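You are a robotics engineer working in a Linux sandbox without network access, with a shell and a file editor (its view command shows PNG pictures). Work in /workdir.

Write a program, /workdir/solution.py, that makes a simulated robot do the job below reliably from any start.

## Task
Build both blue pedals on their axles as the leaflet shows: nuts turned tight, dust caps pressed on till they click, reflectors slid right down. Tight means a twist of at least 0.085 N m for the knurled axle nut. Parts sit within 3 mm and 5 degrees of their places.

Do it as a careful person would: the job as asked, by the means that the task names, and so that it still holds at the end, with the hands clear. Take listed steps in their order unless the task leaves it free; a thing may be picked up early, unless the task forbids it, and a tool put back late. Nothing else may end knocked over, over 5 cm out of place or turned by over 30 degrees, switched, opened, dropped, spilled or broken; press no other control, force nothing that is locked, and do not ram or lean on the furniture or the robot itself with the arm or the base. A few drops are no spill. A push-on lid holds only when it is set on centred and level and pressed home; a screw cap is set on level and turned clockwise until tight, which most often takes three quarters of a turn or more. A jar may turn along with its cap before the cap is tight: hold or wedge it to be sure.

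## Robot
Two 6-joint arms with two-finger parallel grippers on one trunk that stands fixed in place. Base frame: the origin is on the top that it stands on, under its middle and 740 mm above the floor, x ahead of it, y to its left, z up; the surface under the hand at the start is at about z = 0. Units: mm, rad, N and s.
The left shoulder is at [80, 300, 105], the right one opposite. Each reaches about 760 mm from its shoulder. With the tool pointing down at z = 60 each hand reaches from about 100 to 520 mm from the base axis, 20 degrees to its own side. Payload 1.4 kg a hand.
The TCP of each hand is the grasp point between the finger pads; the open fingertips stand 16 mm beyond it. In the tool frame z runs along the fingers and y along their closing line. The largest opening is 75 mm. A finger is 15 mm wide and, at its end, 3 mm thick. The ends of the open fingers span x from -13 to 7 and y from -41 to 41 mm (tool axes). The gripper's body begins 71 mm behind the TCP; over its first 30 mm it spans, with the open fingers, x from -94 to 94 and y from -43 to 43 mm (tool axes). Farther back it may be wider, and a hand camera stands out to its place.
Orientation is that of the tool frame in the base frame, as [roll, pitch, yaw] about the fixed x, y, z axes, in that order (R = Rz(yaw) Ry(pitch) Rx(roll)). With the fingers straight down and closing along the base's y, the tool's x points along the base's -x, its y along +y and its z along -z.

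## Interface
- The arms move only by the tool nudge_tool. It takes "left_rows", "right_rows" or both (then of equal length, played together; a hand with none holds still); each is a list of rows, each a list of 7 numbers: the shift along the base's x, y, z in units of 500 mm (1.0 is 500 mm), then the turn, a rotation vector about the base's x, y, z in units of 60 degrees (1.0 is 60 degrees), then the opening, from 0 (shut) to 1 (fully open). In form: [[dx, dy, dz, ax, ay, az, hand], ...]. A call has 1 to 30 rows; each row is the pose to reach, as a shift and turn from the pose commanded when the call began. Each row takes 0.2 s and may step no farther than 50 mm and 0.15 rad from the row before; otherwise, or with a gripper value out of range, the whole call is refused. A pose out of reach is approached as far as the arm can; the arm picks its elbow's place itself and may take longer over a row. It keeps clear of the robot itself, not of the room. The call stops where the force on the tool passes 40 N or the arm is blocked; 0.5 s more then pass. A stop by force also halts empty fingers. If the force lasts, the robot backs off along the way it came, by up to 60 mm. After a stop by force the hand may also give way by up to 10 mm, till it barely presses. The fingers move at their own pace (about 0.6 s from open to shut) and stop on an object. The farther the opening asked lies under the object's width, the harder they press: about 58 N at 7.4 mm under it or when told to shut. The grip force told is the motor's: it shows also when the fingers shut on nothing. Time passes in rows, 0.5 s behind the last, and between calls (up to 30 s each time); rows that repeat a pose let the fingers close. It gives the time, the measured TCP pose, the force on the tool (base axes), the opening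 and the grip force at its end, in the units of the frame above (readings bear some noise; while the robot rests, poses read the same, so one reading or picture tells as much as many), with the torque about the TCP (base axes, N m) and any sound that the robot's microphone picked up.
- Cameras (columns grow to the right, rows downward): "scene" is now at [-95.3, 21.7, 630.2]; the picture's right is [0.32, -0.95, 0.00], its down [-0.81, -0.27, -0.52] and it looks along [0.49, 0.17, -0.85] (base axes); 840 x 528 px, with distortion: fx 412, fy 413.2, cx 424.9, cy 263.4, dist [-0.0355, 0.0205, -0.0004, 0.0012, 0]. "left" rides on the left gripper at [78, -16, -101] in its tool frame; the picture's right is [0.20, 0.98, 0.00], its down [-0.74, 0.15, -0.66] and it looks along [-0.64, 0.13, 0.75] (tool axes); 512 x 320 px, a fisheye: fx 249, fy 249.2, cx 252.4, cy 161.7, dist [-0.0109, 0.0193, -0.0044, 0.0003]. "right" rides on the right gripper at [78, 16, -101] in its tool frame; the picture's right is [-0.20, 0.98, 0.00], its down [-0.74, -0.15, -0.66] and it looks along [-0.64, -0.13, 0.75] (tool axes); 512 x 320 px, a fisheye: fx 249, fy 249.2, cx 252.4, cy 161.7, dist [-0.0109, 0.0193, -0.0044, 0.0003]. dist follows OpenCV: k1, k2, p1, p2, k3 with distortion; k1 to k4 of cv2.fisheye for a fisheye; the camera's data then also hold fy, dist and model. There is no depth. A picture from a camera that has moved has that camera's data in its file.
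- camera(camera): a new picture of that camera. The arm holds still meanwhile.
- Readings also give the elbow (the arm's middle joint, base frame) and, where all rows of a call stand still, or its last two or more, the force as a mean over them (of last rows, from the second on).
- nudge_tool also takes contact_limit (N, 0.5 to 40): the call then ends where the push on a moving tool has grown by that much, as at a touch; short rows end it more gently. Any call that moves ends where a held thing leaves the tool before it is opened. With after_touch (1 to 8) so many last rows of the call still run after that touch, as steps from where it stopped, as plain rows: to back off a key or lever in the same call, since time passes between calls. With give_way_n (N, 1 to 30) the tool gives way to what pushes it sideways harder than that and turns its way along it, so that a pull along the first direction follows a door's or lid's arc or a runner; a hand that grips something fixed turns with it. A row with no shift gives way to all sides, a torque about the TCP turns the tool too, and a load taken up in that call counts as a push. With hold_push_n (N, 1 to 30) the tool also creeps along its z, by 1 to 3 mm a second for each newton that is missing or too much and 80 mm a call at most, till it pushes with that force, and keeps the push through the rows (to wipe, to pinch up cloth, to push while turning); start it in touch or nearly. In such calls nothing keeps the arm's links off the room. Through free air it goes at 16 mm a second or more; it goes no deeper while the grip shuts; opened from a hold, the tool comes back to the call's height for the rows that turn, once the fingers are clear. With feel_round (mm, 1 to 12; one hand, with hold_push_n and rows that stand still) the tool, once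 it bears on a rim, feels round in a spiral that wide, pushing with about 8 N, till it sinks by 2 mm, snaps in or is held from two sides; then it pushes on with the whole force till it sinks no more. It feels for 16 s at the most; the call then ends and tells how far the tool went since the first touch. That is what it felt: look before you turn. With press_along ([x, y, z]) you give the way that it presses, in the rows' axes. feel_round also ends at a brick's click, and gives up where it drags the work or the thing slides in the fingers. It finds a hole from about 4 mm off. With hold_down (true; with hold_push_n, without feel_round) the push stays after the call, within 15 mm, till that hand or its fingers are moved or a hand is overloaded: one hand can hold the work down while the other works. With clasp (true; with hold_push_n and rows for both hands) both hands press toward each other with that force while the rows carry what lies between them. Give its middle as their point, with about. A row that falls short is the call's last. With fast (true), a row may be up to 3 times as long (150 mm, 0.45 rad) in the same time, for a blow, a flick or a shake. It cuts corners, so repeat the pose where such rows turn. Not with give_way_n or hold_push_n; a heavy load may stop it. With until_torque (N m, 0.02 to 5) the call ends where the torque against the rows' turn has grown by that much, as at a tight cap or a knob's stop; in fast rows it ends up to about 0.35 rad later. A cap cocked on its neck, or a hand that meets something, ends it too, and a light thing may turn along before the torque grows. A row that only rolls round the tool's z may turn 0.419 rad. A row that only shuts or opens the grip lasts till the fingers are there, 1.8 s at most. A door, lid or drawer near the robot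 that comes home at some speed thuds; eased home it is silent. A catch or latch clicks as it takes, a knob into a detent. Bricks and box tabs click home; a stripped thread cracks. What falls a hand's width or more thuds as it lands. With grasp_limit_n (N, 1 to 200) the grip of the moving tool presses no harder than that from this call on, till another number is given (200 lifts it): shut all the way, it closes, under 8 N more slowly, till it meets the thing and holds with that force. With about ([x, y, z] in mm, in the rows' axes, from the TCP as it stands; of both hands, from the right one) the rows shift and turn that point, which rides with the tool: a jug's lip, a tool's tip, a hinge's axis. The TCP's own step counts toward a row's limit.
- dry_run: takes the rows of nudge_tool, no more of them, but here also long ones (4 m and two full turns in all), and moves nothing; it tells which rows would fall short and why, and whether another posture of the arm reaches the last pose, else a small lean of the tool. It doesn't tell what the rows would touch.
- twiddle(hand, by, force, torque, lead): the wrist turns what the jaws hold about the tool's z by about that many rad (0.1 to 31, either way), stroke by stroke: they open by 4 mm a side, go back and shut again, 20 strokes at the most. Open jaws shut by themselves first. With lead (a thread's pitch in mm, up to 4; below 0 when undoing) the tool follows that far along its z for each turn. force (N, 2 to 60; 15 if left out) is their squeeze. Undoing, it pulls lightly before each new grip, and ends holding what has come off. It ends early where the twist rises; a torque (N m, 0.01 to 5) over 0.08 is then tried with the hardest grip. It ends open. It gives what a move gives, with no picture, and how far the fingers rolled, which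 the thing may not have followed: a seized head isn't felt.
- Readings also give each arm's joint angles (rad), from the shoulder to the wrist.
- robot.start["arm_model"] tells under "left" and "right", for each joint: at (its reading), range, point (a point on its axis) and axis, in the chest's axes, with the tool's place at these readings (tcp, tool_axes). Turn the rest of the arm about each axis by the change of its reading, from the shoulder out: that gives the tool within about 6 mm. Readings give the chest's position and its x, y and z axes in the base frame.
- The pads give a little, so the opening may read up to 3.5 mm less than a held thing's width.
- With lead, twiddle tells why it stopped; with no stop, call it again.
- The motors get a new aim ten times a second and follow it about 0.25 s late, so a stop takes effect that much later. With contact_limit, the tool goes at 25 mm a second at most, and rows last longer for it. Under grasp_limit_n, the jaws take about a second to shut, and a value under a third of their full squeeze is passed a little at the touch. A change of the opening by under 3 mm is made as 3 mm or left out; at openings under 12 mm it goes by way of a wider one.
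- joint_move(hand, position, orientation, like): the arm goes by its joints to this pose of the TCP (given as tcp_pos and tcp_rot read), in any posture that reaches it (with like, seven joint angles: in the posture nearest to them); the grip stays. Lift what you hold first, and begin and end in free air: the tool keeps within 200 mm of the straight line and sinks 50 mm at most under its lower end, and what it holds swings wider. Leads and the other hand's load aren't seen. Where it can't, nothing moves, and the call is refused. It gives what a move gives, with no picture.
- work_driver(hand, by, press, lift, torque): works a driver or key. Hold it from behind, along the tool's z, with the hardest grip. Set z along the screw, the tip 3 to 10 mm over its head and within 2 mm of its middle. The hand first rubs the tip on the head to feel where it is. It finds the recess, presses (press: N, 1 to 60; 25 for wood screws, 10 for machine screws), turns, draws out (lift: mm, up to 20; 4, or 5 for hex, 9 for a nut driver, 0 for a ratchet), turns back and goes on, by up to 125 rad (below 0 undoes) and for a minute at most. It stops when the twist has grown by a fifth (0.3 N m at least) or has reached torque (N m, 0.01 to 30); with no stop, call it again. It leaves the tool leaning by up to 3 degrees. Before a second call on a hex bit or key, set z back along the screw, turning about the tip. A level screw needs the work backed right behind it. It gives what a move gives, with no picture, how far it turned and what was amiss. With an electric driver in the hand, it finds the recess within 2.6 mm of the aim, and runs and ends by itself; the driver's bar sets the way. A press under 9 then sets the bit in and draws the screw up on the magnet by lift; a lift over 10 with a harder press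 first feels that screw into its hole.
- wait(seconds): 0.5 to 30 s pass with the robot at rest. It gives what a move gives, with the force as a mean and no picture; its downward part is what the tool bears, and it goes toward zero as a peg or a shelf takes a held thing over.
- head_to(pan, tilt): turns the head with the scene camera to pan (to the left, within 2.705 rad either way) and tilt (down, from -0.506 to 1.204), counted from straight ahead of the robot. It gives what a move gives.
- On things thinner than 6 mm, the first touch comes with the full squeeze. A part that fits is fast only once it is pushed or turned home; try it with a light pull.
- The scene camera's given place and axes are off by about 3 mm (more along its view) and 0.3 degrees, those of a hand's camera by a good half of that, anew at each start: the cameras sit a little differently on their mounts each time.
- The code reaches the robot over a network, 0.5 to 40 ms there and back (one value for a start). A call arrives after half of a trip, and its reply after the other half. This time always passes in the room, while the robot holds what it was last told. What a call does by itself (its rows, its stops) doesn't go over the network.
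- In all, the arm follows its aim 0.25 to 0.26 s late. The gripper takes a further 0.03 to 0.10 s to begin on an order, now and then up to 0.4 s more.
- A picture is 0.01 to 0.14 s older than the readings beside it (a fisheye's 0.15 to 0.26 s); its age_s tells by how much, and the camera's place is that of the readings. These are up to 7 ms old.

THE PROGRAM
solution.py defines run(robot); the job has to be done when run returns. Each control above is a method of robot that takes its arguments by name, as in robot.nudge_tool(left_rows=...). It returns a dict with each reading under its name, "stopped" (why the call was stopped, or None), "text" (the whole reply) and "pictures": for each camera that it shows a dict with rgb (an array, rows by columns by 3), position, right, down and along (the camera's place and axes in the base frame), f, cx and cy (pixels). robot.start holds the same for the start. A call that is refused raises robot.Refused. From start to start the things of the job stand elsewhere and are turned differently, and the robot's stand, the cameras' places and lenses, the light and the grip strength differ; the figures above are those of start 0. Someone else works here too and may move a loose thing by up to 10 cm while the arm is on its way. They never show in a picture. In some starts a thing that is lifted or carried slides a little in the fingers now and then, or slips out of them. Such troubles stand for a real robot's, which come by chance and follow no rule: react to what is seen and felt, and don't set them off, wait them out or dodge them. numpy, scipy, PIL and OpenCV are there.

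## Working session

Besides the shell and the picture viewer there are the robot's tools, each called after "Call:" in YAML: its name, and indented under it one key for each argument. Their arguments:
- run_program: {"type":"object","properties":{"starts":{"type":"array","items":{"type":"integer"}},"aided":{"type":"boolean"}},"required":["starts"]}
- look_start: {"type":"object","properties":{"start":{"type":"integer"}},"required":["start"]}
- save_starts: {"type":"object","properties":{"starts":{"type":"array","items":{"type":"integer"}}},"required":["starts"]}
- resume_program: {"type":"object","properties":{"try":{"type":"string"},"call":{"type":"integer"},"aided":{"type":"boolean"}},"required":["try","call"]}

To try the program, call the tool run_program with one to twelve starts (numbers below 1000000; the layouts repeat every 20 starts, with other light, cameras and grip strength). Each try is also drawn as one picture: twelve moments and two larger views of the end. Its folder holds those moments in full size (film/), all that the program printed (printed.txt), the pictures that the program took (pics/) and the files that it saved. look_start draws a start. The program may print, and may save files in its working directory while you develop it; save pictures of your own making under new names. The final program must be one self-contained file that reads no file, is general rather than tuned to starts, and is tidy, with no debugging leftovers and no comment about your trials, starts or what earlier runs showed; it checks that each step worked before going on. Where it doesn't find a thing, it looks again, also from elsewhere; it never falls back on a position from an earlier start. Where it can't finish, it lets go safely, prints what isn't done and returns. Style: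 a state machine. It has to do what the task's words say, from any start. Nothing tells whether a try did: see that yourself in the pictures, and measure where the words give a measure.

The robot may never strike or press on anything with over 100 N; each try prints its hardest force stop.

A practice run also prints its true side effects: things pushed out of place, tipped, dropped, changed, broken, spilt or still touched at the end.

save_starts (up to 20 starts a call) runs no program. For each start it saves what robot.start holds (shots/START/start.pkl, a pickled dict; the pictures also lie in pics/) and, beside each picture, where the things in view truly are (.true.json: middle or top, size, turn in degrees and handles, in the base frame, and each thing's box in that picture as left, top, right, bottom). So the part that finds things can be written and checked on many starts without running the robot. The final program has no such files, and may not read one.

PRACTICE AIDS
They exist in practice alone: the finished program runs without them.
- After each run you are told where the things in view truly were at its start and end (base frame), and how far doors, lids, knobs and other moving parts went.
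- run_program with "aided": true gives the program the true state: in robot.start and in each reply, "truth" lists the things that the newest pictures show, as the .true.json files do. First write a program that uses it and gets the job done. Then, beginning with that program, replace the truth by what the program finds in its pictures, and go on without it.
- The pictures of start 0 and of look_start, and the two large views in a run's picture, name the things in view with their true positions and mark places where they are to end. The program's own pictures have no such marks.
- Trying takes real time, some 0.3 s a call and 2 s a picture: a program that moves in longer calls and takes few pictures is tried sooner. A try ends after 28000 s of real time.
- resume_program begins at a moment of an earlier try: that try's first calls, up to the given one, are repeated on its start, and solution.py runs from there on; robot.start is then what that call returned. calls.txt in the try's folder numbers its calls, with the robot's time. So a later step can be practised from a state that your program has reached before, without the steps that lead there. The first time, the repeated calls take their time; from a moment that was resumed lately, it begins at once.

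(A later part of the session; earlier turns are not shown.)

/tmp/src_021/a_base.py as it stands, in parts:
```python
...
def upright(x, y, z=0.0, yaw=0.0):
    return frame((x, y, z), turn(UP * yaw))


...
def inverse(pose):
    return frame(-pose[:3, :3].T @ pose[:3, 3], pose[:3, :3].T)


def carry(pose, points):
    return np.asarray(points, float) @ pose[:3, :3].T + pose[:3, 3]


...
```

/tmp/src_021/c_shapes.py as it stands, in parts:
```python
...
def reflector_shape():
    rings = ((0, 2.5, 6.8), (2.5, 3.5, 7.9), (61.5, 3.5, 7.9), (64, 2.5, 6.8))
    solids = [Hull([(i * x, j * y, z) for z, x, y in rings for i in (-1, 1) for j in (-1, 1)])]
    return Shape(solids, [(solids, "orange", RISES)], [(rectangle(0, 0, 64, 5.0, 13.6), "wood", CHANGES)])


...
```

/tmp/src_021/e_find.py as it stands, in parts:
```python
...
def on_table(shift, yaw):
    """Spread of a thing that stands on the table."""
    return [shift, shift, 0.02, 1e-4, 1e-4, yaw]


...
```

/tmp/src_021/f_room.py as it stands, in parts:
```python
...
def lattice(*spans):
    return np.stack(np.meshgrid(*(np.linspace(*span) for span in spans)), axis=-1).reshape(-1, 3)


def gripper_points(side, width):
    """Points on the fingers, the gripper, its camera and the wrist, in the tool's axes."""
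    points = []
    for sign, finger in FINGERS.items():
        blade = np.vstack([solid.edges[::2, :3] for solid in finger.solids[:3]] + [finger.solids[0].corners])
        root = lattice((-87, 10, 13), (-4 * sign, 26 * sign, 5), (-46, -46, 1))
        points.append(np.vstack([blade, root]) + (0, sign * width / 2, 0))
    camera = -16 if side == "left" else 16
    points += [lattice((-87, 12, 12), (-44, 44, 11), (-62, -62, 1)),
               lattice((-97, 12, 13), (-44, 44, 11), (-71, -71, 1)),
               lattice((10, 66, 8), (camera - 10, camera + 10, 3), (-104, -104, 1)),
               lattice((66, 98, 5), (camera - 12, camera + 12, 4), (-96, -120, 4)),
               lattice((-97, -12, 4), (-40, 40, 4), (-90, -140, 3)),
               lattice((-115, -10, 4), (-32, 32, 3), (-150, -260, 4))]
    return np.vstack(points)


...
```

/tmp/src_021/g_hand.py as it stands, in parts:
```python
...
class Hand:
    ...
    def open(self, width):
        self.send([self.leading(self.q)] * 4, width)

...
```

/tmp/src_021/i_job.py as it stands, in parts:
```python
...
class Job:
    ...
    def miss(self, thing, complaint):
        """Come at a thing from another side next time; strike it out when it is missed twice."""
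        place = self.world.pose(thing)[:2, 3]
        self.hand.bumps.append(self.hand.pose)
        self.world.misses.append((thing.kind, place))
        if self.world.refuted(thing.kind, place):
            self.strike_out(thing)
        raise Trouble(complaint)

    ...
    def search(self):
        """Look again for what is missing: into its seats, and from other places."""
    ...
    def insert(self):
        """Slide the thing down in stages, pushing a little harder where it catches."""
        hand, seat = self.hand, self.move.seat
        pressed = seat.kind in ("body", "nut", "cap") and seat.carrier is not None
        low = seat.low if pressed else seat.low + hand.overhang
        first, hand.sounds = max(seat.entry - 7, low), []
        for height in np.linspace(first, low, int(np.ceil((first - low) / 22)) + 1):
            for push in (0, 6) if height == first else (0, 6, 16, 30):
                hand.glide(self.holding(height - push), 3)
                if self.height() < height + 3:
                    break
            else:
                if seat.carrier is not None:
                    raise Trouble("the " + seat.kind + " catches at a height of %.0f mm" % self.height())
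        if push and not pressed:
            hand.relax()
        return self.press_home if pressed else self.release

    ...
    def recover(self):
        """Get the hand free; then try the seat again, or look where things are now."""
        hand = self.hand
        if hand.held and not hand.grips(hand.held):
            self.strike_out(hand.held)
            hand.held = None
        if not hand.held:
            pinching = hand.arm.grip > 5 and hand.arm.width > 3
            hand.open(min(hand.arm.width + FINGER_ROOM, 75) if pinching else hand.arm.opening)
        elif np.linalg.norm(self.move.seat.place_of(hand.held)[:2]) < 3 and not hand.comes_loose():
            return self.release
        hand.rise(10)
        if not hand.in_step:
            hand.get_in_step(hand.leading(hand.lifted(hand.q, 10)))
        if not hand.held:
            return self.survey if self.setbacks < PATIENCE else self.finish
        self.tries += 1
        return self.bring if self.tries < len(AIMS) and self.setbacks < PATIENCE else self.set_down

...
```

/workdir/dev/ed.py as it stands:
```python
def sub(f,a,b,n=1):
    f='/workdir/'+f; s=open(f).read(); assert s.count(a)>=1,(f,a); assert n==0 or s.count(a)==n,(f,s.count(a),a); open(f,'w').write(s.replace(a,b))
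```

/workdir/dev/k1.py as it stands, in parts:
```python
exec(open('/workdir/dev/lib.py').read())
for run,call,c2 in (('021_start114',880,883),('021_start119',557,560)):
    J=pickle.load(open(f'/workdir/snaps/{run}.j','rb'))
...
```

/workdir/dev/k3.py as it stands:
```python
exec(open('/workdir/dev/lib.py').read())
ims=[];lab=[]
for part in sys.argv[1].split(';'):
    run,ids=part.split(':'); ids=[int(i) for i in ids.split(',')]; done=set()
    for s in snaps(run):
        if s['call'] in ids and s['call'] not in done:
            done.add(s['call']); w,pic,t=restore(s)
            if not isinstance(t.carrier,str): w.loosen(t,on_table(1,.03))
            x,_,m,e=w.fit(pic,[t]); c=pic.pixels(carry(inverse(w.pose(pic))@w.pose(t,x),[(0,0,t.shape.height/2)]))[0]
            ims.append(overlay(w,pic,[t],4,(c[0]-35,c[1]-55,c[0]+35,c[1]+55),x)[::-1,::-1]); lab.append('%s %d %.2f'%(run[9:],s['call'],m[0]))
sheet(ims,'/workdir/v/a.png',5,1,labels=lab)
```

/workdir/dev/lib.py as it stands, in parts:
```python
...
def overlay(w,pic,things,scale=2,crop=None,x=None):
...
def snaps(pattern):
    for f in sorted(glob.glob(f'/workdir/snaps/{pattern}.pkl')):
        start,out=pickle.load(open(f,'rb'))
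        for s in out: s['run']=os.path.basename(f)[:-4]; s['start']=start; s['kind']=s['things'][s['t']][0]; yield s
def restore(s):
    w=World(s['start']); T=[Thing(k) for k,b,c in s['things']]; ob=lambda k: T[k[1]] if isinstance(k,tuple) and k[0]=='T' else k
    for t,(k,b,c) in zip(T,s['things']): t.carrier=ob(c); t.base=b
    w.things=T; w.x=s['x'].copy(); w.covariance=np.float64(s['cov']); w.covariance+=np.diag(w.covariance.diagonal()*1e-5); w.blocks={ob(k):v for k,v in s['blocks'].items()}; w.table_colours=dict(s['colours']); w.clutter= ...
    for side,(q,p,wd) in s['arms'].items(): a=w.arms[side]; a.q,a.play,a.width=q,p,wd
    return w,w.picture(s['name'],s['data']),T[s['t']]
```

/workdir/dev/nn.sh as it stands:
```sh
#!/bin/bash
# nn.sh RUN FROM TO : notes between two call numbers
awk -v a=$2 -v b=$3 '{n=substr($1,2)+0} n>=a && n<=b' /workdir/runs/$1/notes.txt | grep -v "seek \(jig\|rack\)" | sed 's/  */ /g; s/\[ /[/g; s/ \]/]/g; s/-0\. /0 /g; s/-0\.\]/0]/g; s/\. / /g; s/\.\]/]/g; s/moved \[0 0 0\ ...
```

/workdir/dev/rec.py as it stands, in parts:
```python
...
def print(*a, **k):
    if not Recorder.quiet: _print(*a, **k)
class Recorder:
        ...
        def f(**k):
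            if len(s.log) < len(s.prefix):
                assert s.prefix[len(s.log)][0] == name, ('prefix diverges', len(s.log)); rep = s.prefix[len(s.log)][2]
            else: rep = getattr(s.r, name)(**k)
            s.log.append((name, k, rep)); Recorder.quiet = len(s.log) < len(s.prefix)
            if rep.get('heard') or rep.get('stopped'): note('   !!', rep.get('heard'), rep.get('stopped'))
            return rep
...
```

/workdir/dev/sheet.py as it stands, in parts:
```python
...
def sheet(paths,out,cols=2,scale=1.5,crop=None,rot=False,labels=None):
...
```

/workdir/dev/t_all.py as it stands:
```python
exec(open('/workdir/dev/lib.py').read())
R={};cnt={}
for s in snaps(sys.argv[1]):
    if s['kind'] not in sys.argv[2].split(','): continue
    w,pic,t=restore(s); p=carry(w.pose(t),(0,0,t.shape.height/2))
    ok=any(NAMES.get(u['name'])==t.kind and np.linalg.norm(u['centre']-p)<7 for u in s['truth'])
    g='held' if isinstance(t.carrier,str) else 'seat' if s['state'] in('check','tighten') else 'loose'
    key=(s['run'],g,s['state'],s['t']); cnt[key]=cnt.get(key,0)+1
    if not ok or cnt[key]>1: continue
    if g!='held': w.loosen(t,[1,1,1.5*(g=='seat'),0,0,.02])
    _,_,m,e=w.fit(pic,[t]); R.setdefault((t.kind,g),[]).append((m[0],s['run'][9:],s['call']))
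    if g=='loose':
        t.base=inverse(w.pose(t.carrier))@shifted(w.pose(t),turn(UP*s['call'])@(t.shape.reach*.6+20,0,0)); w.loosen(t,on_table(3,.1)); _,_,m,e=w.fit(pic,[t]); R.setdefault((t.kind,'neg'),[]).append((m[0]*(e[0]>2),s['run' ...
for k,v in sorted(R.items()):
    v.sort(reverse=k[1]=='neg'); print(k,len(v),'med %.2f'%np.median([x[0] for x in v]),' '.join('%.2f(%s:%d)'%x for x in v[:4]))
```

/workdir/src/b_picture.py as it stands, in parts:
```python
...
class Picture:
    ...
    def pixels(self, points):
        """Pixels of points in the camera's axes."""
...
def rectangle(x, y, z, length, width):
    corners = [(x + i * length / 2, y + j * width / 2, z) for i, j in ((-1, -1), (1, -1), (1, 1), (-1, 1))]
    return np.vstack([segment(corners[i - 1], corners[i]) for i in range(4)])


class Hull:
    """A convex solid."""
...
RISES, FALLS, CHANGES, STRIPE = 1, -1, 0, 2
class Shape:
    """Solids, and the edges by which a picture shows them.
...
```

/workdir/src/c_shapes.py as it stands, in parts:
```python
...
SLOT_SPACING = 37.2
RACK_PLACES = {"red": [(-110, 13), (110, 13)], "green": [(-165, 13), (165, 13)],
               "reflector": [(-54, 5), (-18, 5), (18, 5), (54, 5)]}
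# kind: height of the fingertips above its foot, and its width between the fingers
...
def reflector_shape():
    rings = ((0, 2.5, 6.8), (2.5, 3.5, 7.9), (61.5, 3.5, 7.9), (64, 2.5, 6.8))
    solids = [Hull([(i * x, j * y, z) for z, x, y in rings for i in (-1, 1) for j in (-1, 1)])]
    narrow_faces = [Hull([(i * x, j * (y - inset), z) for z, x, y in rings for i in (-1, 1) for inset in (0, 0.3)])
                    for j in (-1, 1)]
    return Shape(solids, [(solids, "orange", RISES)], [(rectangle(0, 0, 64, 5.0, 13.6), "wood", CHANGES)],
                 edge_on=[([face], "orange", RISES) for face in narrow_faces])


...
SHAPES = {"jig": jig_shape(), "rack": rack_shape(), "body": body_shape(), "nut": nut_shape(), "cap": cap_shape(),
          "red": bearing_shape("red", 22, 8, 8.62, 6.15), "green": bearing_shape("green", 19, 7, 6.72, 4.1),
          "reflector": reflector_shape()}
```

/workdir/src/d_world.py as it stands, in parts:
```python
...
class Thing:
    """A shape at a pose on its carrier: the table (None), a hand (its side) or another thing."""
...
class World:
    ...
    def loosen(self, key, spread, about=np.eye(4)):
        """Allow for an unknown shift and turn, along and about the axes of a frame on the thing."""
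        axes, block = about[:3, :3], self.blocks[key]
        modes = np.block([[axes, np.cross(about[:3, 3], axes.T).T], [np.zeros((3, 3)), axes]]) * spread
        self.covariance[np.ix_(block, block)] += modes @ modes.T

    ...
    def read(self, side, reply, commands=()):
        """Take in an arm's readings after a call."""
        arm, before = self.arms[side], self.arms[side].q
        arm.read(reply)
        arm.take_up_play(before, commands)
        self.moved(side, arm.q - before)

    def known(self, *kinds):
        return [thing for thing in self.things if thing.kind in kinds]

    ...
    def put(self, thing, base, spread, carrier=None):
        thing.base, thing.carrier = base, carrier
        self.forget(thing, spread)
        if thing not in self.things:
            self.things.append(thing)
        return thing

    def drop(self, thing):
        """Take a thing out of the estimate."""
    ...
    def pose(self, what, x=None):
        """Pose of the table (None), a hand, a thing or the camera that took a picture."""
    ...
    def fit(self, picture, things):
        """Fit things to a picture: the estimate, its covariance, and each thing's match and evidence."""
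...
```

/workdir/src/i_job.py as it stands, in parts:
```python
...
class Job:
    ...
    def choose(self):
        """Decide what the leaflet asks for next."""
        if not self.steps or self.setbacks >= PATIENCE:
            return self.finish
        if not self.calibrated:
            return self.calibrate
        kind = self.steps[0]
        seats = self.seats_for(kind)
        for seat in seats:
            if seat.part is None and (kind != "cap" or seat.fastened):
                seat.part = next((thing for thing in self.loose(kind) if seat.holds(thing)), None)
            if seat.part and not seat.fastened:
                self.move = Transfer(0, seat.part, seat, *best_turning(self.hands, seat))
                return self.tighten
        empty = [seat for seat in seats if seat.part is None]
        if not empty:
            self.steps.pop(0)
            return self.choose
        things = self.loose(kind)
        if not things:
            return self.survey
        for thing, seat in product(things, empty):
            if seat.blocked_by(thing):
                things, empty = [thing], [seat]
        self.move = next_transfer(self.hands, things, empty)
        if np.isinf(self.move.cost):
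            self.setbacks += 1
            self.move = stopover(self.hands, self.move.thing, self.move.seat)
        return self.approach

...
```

View /workdir/v/a.png

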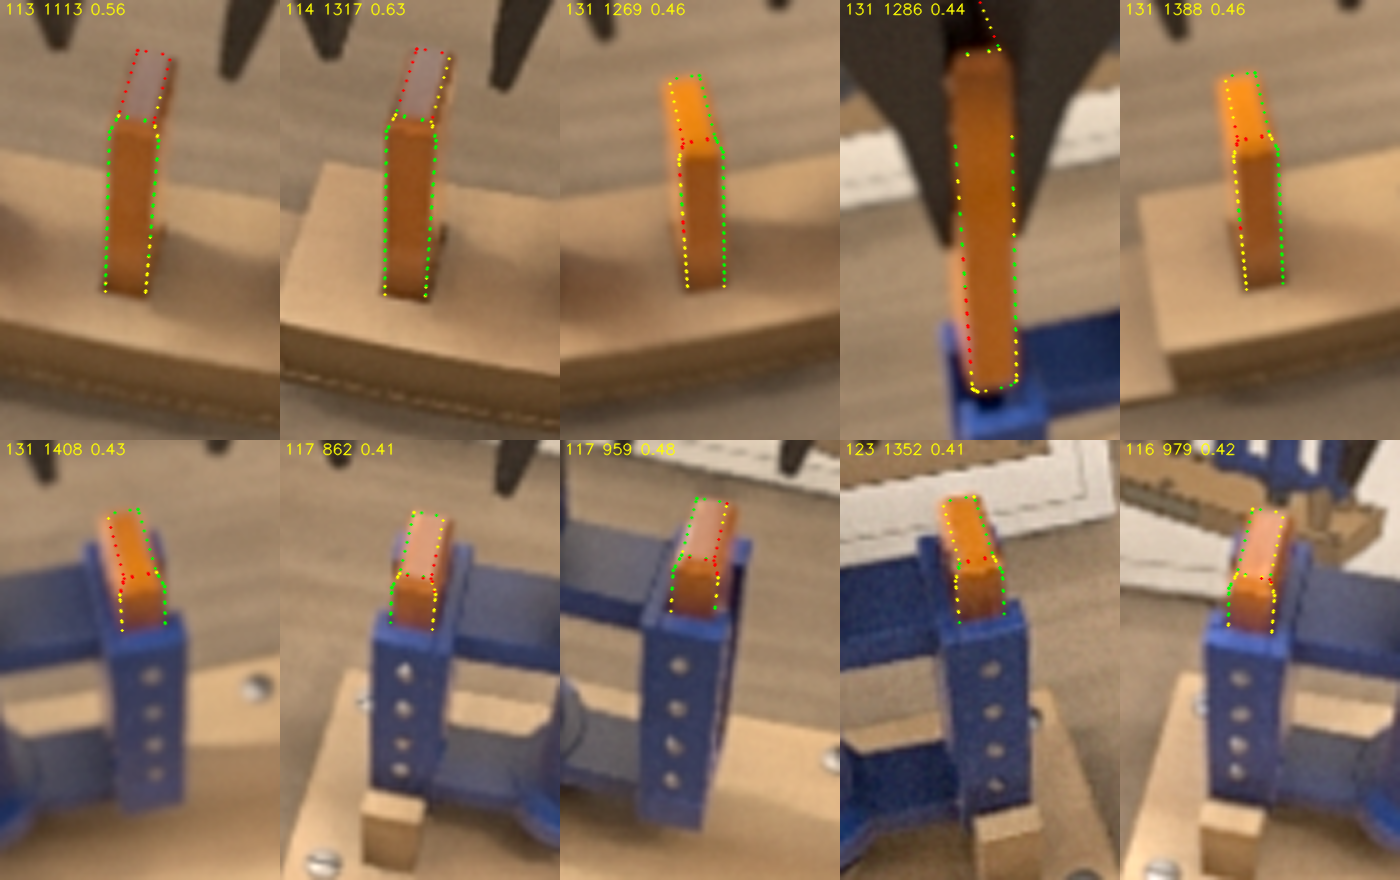

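```bash
cd /workdir && export OMP_NUM_THREADS=1 OPENBLAS_NUM_THREADS=1 && cp /tmp/src_021/b_picture.py /tmp/src_021/d_world.py src/ && python3 - <<'EOF'
exec(open('/workdir/dev/ed.py').read())
sub('src/c_shapes.py','''    narrow_faces = [Hull([(i * x, j * (y - inset), z) for z, x, y in rings for i in (-1, 1) for inset in (0, 0.3)])
                    for j in (-1, 1)]
    return Shape(solids, [(solids, "orange", RISES)], [(rectangle(0, 0, 64, 5.0, 13.6), "wood", CHANGES)],
                 edge_on=[([face], "orange", RISES) for face in narrow_faces])
''','''    return Shape(solids, [(solids, "orange", RISES)], [(rectangle(0, 0, 64, 5.0, 13.6), "wood", CHANGES)])
''')
EOF
cat > dev/k4.py <<'EOF'
exec(open('/workdir/dev/lib.py').read())
VAR=os.environ.get('VAR','0')
def variant(v):
    rings = ((0, 2.5, 6.8), (2.5, 3.5, 7.9), (61.5, 3.5, 7.9), (64, 2.5, 6.8))
    solids = [Hull([(i * x, j * y, z) for z, x, y in rings for i in (-1, 1) for j in (-1, 1)])]
    top=rectangle(0, 0, 64, 5.0, 13.6)
    if v=='0': return SHAPES['reflector']
    if v=='1': return Shape(solids,[(solids,'orange',RISES)],[])
    if v=='2': return Shape(solids,[(solids,'orange',RISES),(solids,'wood',CHANGES)],[])
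    if v=='3': return Shape(solids,[(solids,'orange',RISES),(solids,'wood',RISES)],[(top,'wood',CHANGES),(top,'orange',CHANGES)])
SHAPES['reflector']=variant(VAR)
R={};cnt={}
for s in snaps(sys.argv[1]):
    if not(s['kind']=='reflector' and s['state'] in('check','approach','align') or s['kind']=='cap' and s['state']=='check'): continue
    key=(s['run'],s['state'],s['t']); cnt[key]=cnt.get(key,0)+1
    if cnt[key]>2 or s['state']=='align' and cnt[key]>1: continue
    w,pic,t=restore(s); tag=(s['run'][9:],s['call'])
    if t.kind=='reflector':
        cov=w.covariance.copy()
        if s['state']!='align': w.loosen(t,[.7,.7,8.7,.03,.03,.05] if s['state']=='check' else on_table(2,.05))
        x,_,m,e=w.fit(pic,[t]); w.covariance=cov
        c=carry(w.pose(t,x),(0,0,32)); u=min([u for u in s['truth'] if 'reflector' in u['name']],key=lambda u:np.linalg.norm(u['centre']-c))
        R.setdefault(s['state'],[]).append((m[0],)+tag); R.setdefault('dz '+s['state'],[]).append((-abs(u['centre'][2]-c[2]),)+tag)
    if s['state']=='align': continue
    places=[(b,x,12) for b in w.known('body') for x in(-SLOT_SPACING,SLOT_SPACING)] if s['state']=='check' else [(w.known('rack')[0],x,z) for x,z in RACK_PLACES['reflector']]
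    n=0
    for b,x,z in places:
        p=carry(w.pose(b),(x,0,z))
        if any(np.linalg.norm((w.pose(o)[:3,3]-p)[:2])<10 for o in w.known('reflector')) or np.linalg.norm((p-w.pose(t)[:3,3])[:2])>80 or n: continue
        o=w.put(Thing('reflector'),upright(x,0,z),[.7,.7,8.7,.03,.03,.05] if s['state']=='check' else on_table(3,.1),b); _,_,m,e=w.fit(pic,[o]); w.drop(o)
        if e[0]>2: R.setdefault('neg '+s['state'],[]).append((m[0],)+tag); n=1
for k,v in sorted(R.items()):
    v.sort(reverse=k[:3]=='neg'); print(VAR,k,len(v),'med %.2f'%np.median([x[0] for x in v]),' '.join('%.2f(%s:%d)'%x for x in v[:5]))
EOF
(VAR=0 timeout 280 python3 dev/k4.py '021*' > /tmp/a0.txt; VAR=2 timeout 280 python3 dev/k4.py '021*' > /tmp/a2.txt) & VAR=1 timeout 280 python3 dev/k4.py '021*' > /tmp/a1.txt; VAR=3 timeout 280 python3 dev/k4.py '021*' > /tmp/a3.txt; wait; cat /tmp/a[0-3].txt
```

```text
0 align 48 med 0.59 0.42(118:933) 0.45(126:1114) 0.47(117:983) 0.48(123:1218) 0.48(116:1060)
0 approach 96 med 0.70 0.41(113:1113) 0.41(114:1317) 0.42(115:928) 0.45(113:1185) 0.46(117:843)
0 check 60 med 0.68 0.49(112:1068) 0.49(117:959) 0.54(122:1185) 0.55(131:1417) 0.57(113:1356)
0 dz align 48 med -0.27 -3.85(116:1060) -0.76(118:933) -0.71(115:912) -0.69(123:1218) -0.64(117:857)
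0 dz approach 96 med -0.01 -0.05(122:1211) -0.04(122:1208) -0.03(115:928) -0.03(115:921) -0.03(115:873)
0 dz check 60 med -0.59 -3.05(122:1243) -2.72(114:1416) -2.11(114:1460) -2.05(116:979) -1.93(119:1052)
0 neg approach 70 med 0.04 0.22(122:1169) 0.21(115:928) 0.20(115:921) 0.18(118:921) 0.17(112:978)
0 neg check 57 med 0.46 0.75(122:1135) 0.69(112:965) 0.67(116:1036) 0.67(119:1080) 0.67(114:1375)
1 align 48 med 0.58 0.43(126:1114) 0.43(118:933) 0.45(123:1218) 0.47(116:1060) 0.49(117:983)
1 approach 96 med 0.74 0.29(115:928) 0.32(115:921) 0.48(115:804) 0.50(113:1113) 0.53(117:843)
1 check 60 med 0.82 0.41(115:918) 0.53(116:1090) 0.63(119:1127) 0.64(112:1068) 0.65(113:1356)
1 dz align 48 med -0.29 -3.85(116:1060) -0.96(115:912) -0.77(123:1218) -0.75(118:933) -0.65(117:857)
1 dz approach 96 med -0.01 -0.05(122:1211) -0.04(122:1208) -0.03(115:928) -0.03(115:921) -0.03(115:873)
1 dz check 60 med -0.72 -6.79(115:918) -2.23(122:1135) -2.19(117:959) -1.92(122:1243) -1.89(114:1416)
1 neg approach 70 med 0.03 0.14(115:921) 0.11(115:928) 0.08(123:1318) 0.08(118:945) 0.07(113:1313)
1 neg check 57 med 0.61 0.96(112:965) 0.94(114:1375) 0.93(116:1036) 0.93(122:1135) 0.92(119:1080)
2 align 48 med 0.83 0.62(126:1114) 0.62(126:900) 0.66(119:1108) 0.67(118:933) 0.67(116:1060)
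2 approach 96 med 0.86 0.50(115:928) 0.54(115:921) 0.57(113:1113) 0.60(113:1185) 0.62(119:1024)
2 check 60 med 0.93 0.77(116:979) 0.82(116:1090) 0.82(123:1363) 0.85(113:1346) 0.86(114:1285)
2 dz align 48 med -0.28 -3.88(116:1060) -0.75(123:1218) -0.74(118:933) -0.69(115:912) -0.69(117:857)
2 dz approach 96 med -0.01 -0.04(122:1211) -0.04(122:1208) -0.03(115:928) -0.03(115:921) -0.03(115:873)
2 dz check 60 med -0.78 -12.23(114:1460) -2.09(114:1416) -2.08(122:1135) -1.84(116:1126) -1.80(126:1001)
2 neg approach 70 med 0.07 0.26(115:928) 0.23(115:921) 0.18(118:921) 0.16(112:1017) 0.16(123:1318)
2 neg check 57 med 0.65 0.96(112:965) 0.95(122:1135) 0.94(114:1375) 0.92(119:1080) 0.91(123:1069)
3 align 48 med 0.77 0.59(126:900) 0.61(126:1114) 0.63(116:1060) 0.64(119:1108) 0.64(118:933)
3 approach 96 med 0.79 0.54(113:1113) 0.55(113:1185) 0.57(114:1317) 0.58(117:843) 0.61(116:955)
3 check 60 med 0.78 0.00(114:1460) 0.67(113:1346) 0.68(115:986) 0.70(131:1417) 0.70(131:1408)
3 dz align 48 med -0.28 -3.91(116:1060) -0.73(118:933) -0.72(123:1218) -0.70(115:912) -0.68(117:857)
3 dz approach 96 med -0.01 -0.04(122:1211) -0.04(122:1208) -0.03(115:921) -0.03(115:928) -0.03(115:873)
3 dz check 60 med -0.52 -2.54(114:1416) -1.95(122:1135) -1.68(126:1001) -1.58(116:1126) -1.53(123:1363)
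3 neg approach 70 med 0.08 0.23(115:928) 0.22(112:978) 0.20(117:937) 0.20(115:921) 0.20(122:1211)
3 neg check 57 med 0.50 0.75(122:1135) 0.74(112:965) 0.72(116:1036) 0.71(115:891) 0.71(114:1375)
```

```bash
cd /workdir && export OMP_NUM_THREADS=1 OPENBLAS_NUM_THREADS=1 && cat > dev/k5.py <<'EOF'
exec(open('/workdir/dev/lib.py').read())
ims=[];lab=[]
for run,call in (('122',1135),('112',965),('116',1036),('119',1080),('114',1375)):
  for s in snaps('021_start'+run):
    if s['call']!=call: continue
    w,pic,t=restore(s)
    for b,x,z in [(b,x,12) for b in w.known('body') for x in(-SLOT_SPACING,SLOT_SPACING)]:
        p=carry(w.pose(b),(x,0,z))
        if any(np.linalg.norm((w.pose(o)[:3,3]-p)[:2])<10 for o in w.known('reflector')) or np.linalg.norm((p-w.pose(t)[:3,3])[:2])>80: continue
        o=w.put(Thing('reflector'),upright(x,0,z),[.7,.7,8.7,.03,.03,.05],b); x,_,m,e=w.fit(pic,[o])
        c=pic.pixels(carry(inverse(w.pose(pic))@w.pose(o,x),[(0,0,55)]))[0]
        ims.append(overlay(w,pic,[o],4,(c[0]-35,c[1]-45,c[0]+35,c[1]+45),x)[::-1,::-1]); lab.append('%s %d %.2f %.1f z%.0f'%(run,call,m[0],e[0],w.pose(o,x)[2,3])); w.drop(o)
    break
sheet(ims,'/workdir/v/a.png',5,1,labels=lab)
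EOF
python3 dev/k5.py
```

```text
(no output)
```

View /workdir/v/a.png

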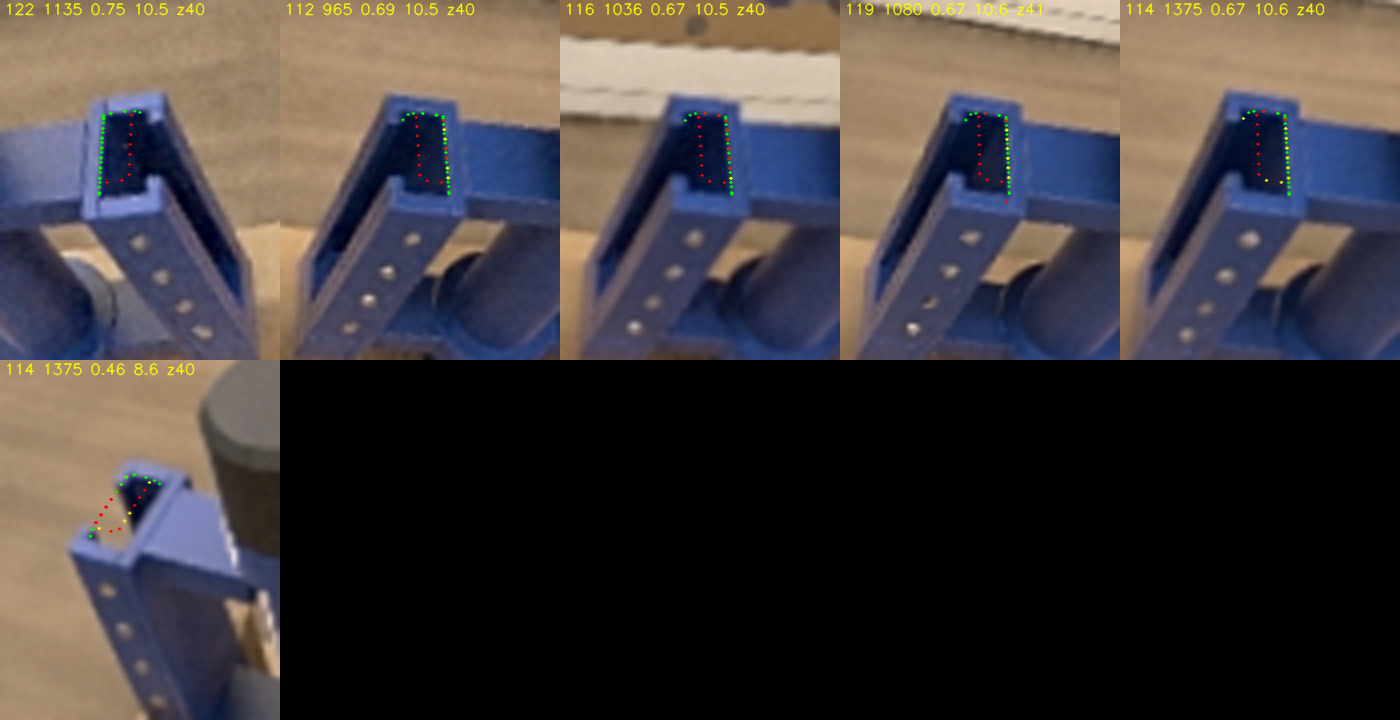

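```bash
cd /workdir && export OMP_NUM_THREADS=1 OPENBLAS_NUM_THREADS=1 && python3 - <<'EOF'
exec(open('/workdir/dev/ed.py').read())
sub('src/c_shapes.py','''    return Shape(solids, [(solids, "orange", RISES)], [(rectangle(0, 0, 64, 5.0, 13.6), "wood", CHANGES)])
''','''    top, channels = rectangle(0, 0, 64, 5.0, 13.6), ("orange", "wood")
    return Shape(solids, [(solids, channel, RISES) for channel in channels],
                 [(top, channel, CHANGES) for channel in channels])
''')
sub('src/f_room.py','lattice((-87, 10, 13), (-4 * sign','lattice((-94, 10, 14), (-4 * sign')
sub('src/f_room.py','lattice((-87, 12, 12), (-44, 44, 11), (-62, -62, 1))','lattice((-94, 12, 13), (-44, 44, 11), (-62, -62, 1))')
EOF
(VAR=0 timeout 400 python3 dev/k4.py '020*' > /tmp/a0.txt &) ; python3 dev/k3.py "021_start131:923,920;021_start113:1113;021_start114:1317;021_start115:928"; timeout 400 python3 dev/t_all.py '020*' nut; sleep 20; cat /tmp/a0.txt
```

```text
('nut', 'held') 80 med 0.64 0.41(110:493) 0.45(107:539) 0.50(109:670) 0.51(108:461)
('nut', 'loose') 22 med 0.80 0.00(102:741) 0.67(103:684) 0.73(111:769) 0.74(105:547)
('nut', 'neg') 22 med 0.05 0.28(102:606) 0.23(105:675) 0.16(109:633) 0.11(100:781)
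('nut', 'seat') 40 med 0.82 0.65(105:706) 0.70(109:690) 0.74(100:682) 0.74(101:492)
0 align 36 med 0.75 0.59(107:962) 0.61(105:1176) 0.66(100:1078) 0.66(109:1146) 0.67(107:887)
0 approach 72 med 0.79 0.55(107:911) 0.57(111:1469) 0.60(109:1275) 0.60(105:1067) 0.63(105:1008)
0 check 36 med 0.78 0.67(105:1181) 0.69(109:1175) 0.71(104:928) 0.71(107:968) 0.72(108:1032)
0 dz align 36 med -0.28 -0.60(109:1233) -0.57(101:878) -0.52(110:1042) -0.51(111:1294) -0.47(111:1441)
0 dz approach 72 med -0.01 -0.05(107:948) -0.05(107:951) -0.03(107:911) -0.03(107:909) -0.03(107:983)
0 dz check 36 med -0.58 -2.28(109:1175) -1.69(107:932) -1.44(109:1306) -1.28(108:954) -1.11(104:852)
0 neg approach 50 med 0.08 0.46(111:1476) 0.27(111:1469) 0.26(111:1421) 0.25(101:863) 0.18(107:983)
0 neg check 40 med 0.47 0.69(104:852) 0.69(105:1034) 0.69(110:1014) 0.68(107:932) 0.67(109:1247)
```

View /workdir/v/a.png

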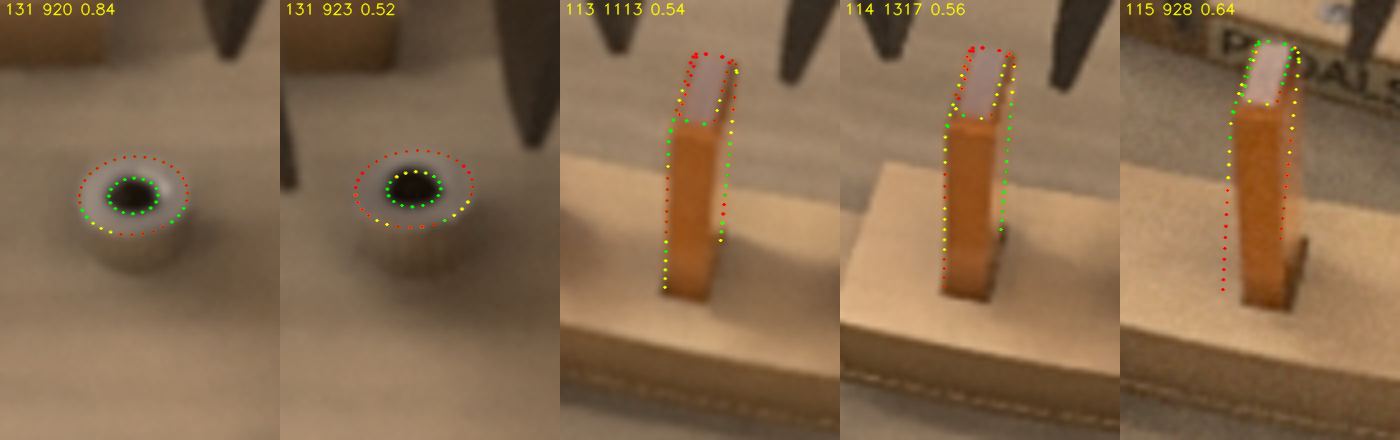

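```bash
cd /workdir && python3 - <<'EOF'
exec(open('/workdir/dev/ed.py').read())
sub('src/i_job.py','''        """Come at a thing from another side next time; strike it out when it is missed twice."""
        place = self.world.pose(thing)[:2, 3]
        self.hand.bumps.append(self.hand.pose)
''','''        """Note that a thing was not got; strike it out when it is missed twice."""
        place = self.world.pose(thing)[:2, 3]
''')
sub('src/i_job.py','''        if not hand.held:
            pinching =''','''        if not hand.held:
            hand.bumps.append(hand.pose)
            pinching =''')
import re,glob,numpy as np
for f in sorted(glob.glob('/workdir/runs/02[01]_*/notes.txt')):
    st=''; out=[]
    for l in open(f):
        p=l.split()
        if p[1]=='==': st=p[2]
        if p[1]=='seek' and st in('grasp','bring','align','press_home'):
            m=re.search(r'moved \[(.*?)\] \[(.*?)\]',l); d=np.array(m.group(1).split(),float); a=np.array(m.group(2).split(),float)
            if np.linalg.norm(d)>1.8: out.append('%s %s %s %s %s'%(p[0],p[2],st,d.tolist(),np.linalg.norm(a).round(0)))
    print(f[-23:-10],'; '.join(out))
EOF
```

```text
/020_start100 #222 body bring [-1.8, -1.2, -1.2] 3.0
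/020_start101 
/020_start102 #332 body align [-0.3, 0.2, -4.8] 0.0
/020_start103 
/020_start104 
/020_start105 #294 body bring [1.4, 0.3, -7.1] 1.0; #312 body align [-0.6, -0.2, -3.4] 1.0
/020_start106 
/020_start107 #334 body align [0.2, -0.0, -2.9] 5.0
/020_start108 
/020_start109 
/020_start110 
/020_start111 #678 green grasp [0.1, -0.7, 2.4] 0.0
/021_start112 
/021_start113 
/021_start114 #736 nut press_home [-1.2, 1.2, 1.2] 0.0
/021_start115 
/021_start116 #406 body bring [-2.1, 1.1, -0.8] 8.0; #584 nut press_home [-2.0, 1.2, 0.7] 0.0
/021_start117 
/021_start118 
/021_start119 
/021_start122 
/021_start123 #1218 reflector align [-2.6, 0.2, 0.5] 2.0; #1227 reflector align [2.4, -0.0, 0.8] 3.0
/021_start126 
/021_start131 
```

```bash
cd /workdir && dev/nn.sh 021_start116 1040 1092 200; echo; dev/nn.sh 021_start116 572 590 200;  echo; dev/nn.sh 021_start114 728 742 200
```

```text
#1043 seek reflector seen 0.59/0.64 at [266.6 41.1 5] moved [-0.1 -0.2 0] [0 0 -0.6] true-est [-6.6 -1.1 0] z [5.0, 69.0] tilt 0 est 0.0
#1043 == grasp 
#1044 glide to z 52.4 miss [0.5 -1.5 3.3] F [1.1, 0.5, 3.0] w 21.1
#1045 glide to z 51.4 miss [0.8 -1.3 2.5] F [-0.5, -1.2, 1.4] w 21.1
#1047 take reflector 0.56 at [266.6 40.3 5.1] moved [0 -0.8 0.1] w 5.9 57.9 true-est [-6.6 -0.4 -0.1] z [5.0, 69.0] tilt 0 est 0.2
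#1049 seek reflector seen 0.52/0.56 at [266.6 40.2 37.7] true-est [-6.6 -0.3 0.3] z [38.0, 102.0] tilt 0 est 0.2
#1049 == bring 
#1051 seek reflector seen 0.57/0.60 at [390.4 26.7 118.7] true-est [-6.4 0.1 0.3] z [119.0, 183.0] tilt 0 est 0.4
#1051 == align 
#1059 short [-2.1 -0.1 -20.1 15.8 -1.5 -0.9] [1 1 1 -1 1 1]
#1060 seek reflector seen 0.48/0.51 at [392.3 28.2 102.9] true-est [-7.2 -1.2 -3.9] z [99.0, 163.0] tilt 0 est 0.2
#1069 seek reflector seen 0.44/0.54 at [392.2 27.2 102.5] true-est [-6.4 -0.1 -0.5] z [102.0, 167.0] tilt 1 est 0.4
#1078 seek reflector seen 0.50/0.52 at [391.1 26.7 105.2] true-est [-6.2 -0.7 -0.2] z [105.0, 169.0] tilt 0 est 0.2
#1081 short [2 -8.9 21.6 -8 3.1 1.1] [1 1 1 -1 1 1]
#1085 seek reflector seen 0.46/0.52 at [391.7 27.7 105.2] true-est [-6.6 -0.8 -0.2] z [105.0, 169.0] tilt 0 est 0.2
#1085 == insert 
#1086 glide to z 142.7 miss [-0.4 -0.6 1.6] F [5.9, -5.1, 2.9] w 5.9
#1087 glide to z 122.7 miss [-0.1 -0.5 1.4] F [5.7, -5.2, 3.1] w 5.9
#1087 == release 
#1087 open [0.05, 0.07, 0.02] grip 57.7 5.9
#1089 == check 
#1090 seek reflector seen 0.63/0.70 at [391.7 27.9 48.6] moved [-0.1 0.1 -0.4] [-0.1 -0.1 0.5] true-est [-6.6 0 0.4] z [49.0, 113.0] tilt 0 est 0.2
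#1090 == approach reflector right cost 2.2 lean 12 -90 -90 from [266.5 6.2 5]

#578 seek nut seen 0.54/0.55 at [391.7 130.4 131.1] true-est [-5.8 -0.4 -0.6] z [131.0, 142.0] tilt 0 est 0.5
#578 == insert 
#579 glide to z 145.4 miss [0.9 0 2.4] F [6.2, -2.3, 3.0] w 16.8
#579 == press_home 
#580 press 4 [392.2 130.2 124.9] F [-0.1, 0.2, 4.9]
#581 press 8 [392.1 130.3 124.1] F [-0.2, 0.5, 11.8]
#584 seek nut seen 0.31/0.62 at [390.4 130.9 126.5] moved [-2 1.2 0.7] [-0.1 -0.1 0] true-est [-5.3 -0.9 -1] z [126.0, 137.0] tilt 0 est 0.1
#584 == release 
#584 open None grip 58.5 16.4
#586 == check 
#587 seek nut seen 0.77/0.80 at [391.5 130.2 125.5] moved [0 0.1 -0.3] [0 0 0] true-est [-6.5 -0.2 0] z [126.0, 137.0] tilt 0 est 0.0
#587 == tighten nut left cost 0.0 lean 12 -57 -177 from [391.5 130.2 125.5]
#589 seek nut seen 0.67/0.67 at [391.5 130.2 125.6] true-est [-6.5 -0.2 -0.1] z [126.0, 137.0] tilt 0 est 0.0

#728 seek nut seen 0.57/0.66 at [334.4 81.3 132.6] true-est [1.6 -0.3 -0.1] z [132.0, 143.0] tilt 0 est 0.1
#730 seek nut seen 0.54/0.64 at [334.4 80.4 131.7] true-est [1.5 -1.4 -0.2] z [131.0, 143.0] tilt 0 est 0.1
#730 == insert 
#731 glide to z 145.7 miss [-0.1 0.4 0.9] F [5.2, -4.1, 2.6] w 16.5
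#731 == press_home 
#732 press 4 [334 81 125.3] F [-0.2, 0.0, 5.8]
#733 press 8 [333.6 81.5 124.1] F [-0.6, -0.7, 10.4]
#736 seek nut seen 0.51/0.65 at [332.7 82.1 127] moved [-1.2 1.2 1.2] [-0.2 -0.2 0] true-est [2.4 -2.1 -1.5] z [126.0, 137.0] tilt 0 est 0.3
#736 == release 
#736 open None grip 58.1 16.3
#738 == check 
#739 seek nut seen 0.73/0.82 at [333.9 81 126.1] moved [-0.2 0.4 0.3] [-1.6 -0.7 0] true-est [1.2 -1.1 -0.6] z [126.0, 137.0] tilt 0 est 1.7
#739 == tighten nut left cost 0.0 lean 12 -69 -189 from [333.9 81 126.1]
#741 seek nut seen 0.73/0.74 at [334.2 80.6 125.5] moved [0.3 -0.4 -0.5] [-0.9 0.6 -0.1] true-est [0.8 -0.8 0] z [126.0, 137.0] tilt 0 est 2.5
```

```bash
cd /workdir && dev/nn.sh 020_start105 284 335 200; echo; dev/nn.sh 020_start102 318 350 200; echo; dev/nn.sh 021_start116 398 432 200
```

```text
#286 seek body seen 0.79/0.80 at [408.5 -166.6 0] true-est [-2.5 0.6 0] z [0.0, 78.0] tilt 0 est 0.0
#286 == grasp 
#287 glide to z 83.6 miss [0.9 0 0.8] F [0.3, -0.5, 3.4] w 40.0
#289 take body 0.80 at [408.7 -166.8 -0.1] moved [0.1 -0.2 -0.1] w 25.8 53.1 true-est [-2.6 0.8 0.1] z [0.0, 78.0] tilt 0 est 0.1
#291 seek body seen 0.77/0.77 at [402.1 -168.2 15] true-est [-2.9 0 0] z [14.0, 94.0] tilt 1 est 1.3
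#291 == bring 
#294 seek body seen 0.21/0.77 at [385 39 129.2] moved [1.4 0.3 -7.1] [0.2 -0.9 0] true-est [-3 -0.5 0.8] z [130.0, 209.0] tilt 1 est 0.7
#294 == align 
#303 seek body seen 0.77/0.77 at [387.3 38.8 129.4] true-est [-3.5 -1 0.6] z [130.0, 209.0] tilt 0 est 0.4
#312 seek body seen 0.25/0.78 at [387.2 39.3 128.8] moved [-0.6 -0.2 -3.4] [-0.1 0.5 -0.2] true-est [-3.5 -0.5 1.2] z [129.0, 208.0] tilt 1 est 0.5
#314 seek body seen 0.78/0.78 at [388.6 39.3 132.5] true-est [-2.5 -0.3 0.5] z [133.0, 211.0] tilt 0 est 0.2
#323 seek body seen 0.77/0.77 at [388.5 39.3 133] true-est [-3.4 -0.2 1] z [134.0, 212.0] tilt 0 est 0.1
#323 == insert 
#324 glide to z 216.1 miss [1.4 -0.3 -1] F [3.7, 3.9, 1.0] w 25.1
#325 glide to z 195.1 miss [0.2 0.7 0.6] F [5.2, 5.3, 3.1] w 25.1
#326 glide to z 174.1 miss [0.3 0.2 -1.1] F [4.1, 6.9, 2.4] w 25.1
#327 glide to z 153.1 miss [0.8 0.2 0.2] F [4.7, 5.9, 2.0] w 25.1
#328 glide to z 132.1 miss [1.2 -0.2 0.9] F [3.8, 5.9, 1.9] w 25.1
#328 == press_home 
#329 press 4 [387.4 39.7 35.3] F [0.5, -0.3, 5.8]
#330 press 8 [387 39.1 33] F [0.0, 0.4, 13.5]
#333 seek body seen 0.74/0.77 at [387.9 39.7 36.7] true-est [-3 0 0.3] z [37.0, 115.0] tilt 0 est 0.4
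#333 == release 
#333 open None grip 53.2 25.1
#335 == check 

#319 take body 0.76 at [401.7 53 0.2] moved [-0.4 -0.3 0.3] w 25.9 54.4 true-est [0.4 2.2 -0.2] z [0.0, 78.0] tilt 0 est 0.2
#321 seek body seen 0.76/0.76 at [399.1 54.8 19.2] true-est [0.5 1.7 -0.2] z [18.0, 97.0] tilt 1 est 0.9
#321 == bring 
#323 seek body seen 0.77/0.77 at [329.2 30.9 142] true-est [0.3 1.5 0] z [141.0, 220.0] tilt 1 est 0.9
#323 == align 
#332 seek body seen 0.28/0.78 at [334.5 28.7 124.9] moved [-0.3 0.2 -4.8] [0 0 0.1] true-est [0.5 1.4 0.1] z [125.0, 203.0] tilt 0 est 0.2
#340 seek body seen 0.77/0.77 at [334.4 28.1 132.9] true-est [0.8 1.9 0.1] z [132.0, 211.0] tilt 0 est 0.3
#340 == insert 
#341 glide to z 208.5 miss [0.4 -0.7 2.1] F [4.5, -4.3, 2.8] w 25.7
#342 glide to z 187.5 miss [-0.6 -0.2 2] F [3.2, -4.7, 3.7] w 25.7
#343 glide to z 166.5 miss [0 -0.1 0.8] F [5.1, -3.9, 3.5] w 25.7
#344 glide to z 145.5 miss [0.3 0.1 2.9] F [3.3, -4.2, 1.1] w 25.7
#345 glide to z 124.5 miss [0 -0.6 1.8] F [4.5, -3.2, 0.9] w 25.7
#345 == press_home 
#346 press 4 [333.2 28.5 35.2] F [-1.7, 0.3, 3.5]
#347 press 8 [332.9 29.1 34.1] F [-0.1, 0.5, 8.5]
#350 seek body seen 0.76/0.76 at [334.4 28 37] true-est [0.5 2.1 0] z [37.0, 115.0] tilt 0 est 0.3
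#350 == release 
#350 open None grip 53.9 25.7

#398 seek body seen 0.80/0.81 at [139.8 144.4 0] true-est [-6.8 -0.4 0] z [0.0, 78.0] tilt 0 est 0.0
#398 == grasp 
#399 glide to z 84.0 miss [-1.1 1.4 -0.1] F [1.9, -0.1, 2.9] w 40.2
#401 take body 0.79 at [139.1 145 0.2] moved [-0.7 0.6 0.2] w 26.1 58.1 true-est [-6.2 -1.2 -0.2] z [0.0, 78.0] tilt 0 est 0.2
#403 seek body seen 0.81/0.81 at [137.2 148.6 16.4] true-est [-6.4 -0.3 -0.4] z [16.0, 95.0] tilt 1 est 0.5
#403 == bring 
#406 seek body seen 0.12/0.68 at [387.2 134 136.1] moved [-2.1 1.1 -0.8] [0.4 1 -7.7] true-est [-6.5 -1.1 -0.1] z [135.0, 215.0] tilt 2 est 2.4
#406 == align 
#415 seek body seen 0.65/0.66 at [389.8 131.6 130.5] true-est [-5.9 -0.5 -0.5] z [130.0, 208.0] tilt 0 est 0.3
#419 seek body seen 0.70/0.70 at [391.3 130.5 131.5] true-est [-6.4 -0.5 -0.5] z [131.0, 210.0] tilt 0 est 0.1
#419 == insert 
#420 glide to z 205.1 miss [0.5 0.1 -0.3] F [5.5, -3.1, 2.7] w 26.1
#421 glide to z 184.1 miss [0 -0.2 0.7] F [5.4, -2.2, 2.8] w 26.1
#422 glide to z 163.1 miss [-0.6 -0.1 -0.2] F [5.4, -2.5, 1.4] w 26.1
#423 glide to z 142.1 miss [0.4 0 0.8] F [4.8, -1.7, 0.8] w 26.1
#424 glide to z 121.1 miss [0 0 1.2] F [4.4, -2.9, 1.0] w 26.1
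#424 == press_home 
#425 press 4 [390.4 131.2 35.7] F [0.5, -0.4, 5.7]
#426 press 8 [390.5 131.5 35] F [-0.4, 0.6, 11.2]
#429 seek body seen 0.67/0.68 at [391.4 130.4 36.7] true-est [-6.5 -0.1 0.3] z [37.0, 115.0] tilt 0 est 0.4
#429 == release 
#429 open None grip 57.8 26.1
#431 == check 
#432 seek body seen 0.80/0.80 at [391.3 130.2 37.1] moved [-0.2 0.2 0.1] [0 0 -0.4] true-est [-6.3 -0.2 -0.1] z [37.0, 115.0] tilt 0 est 0.1
```

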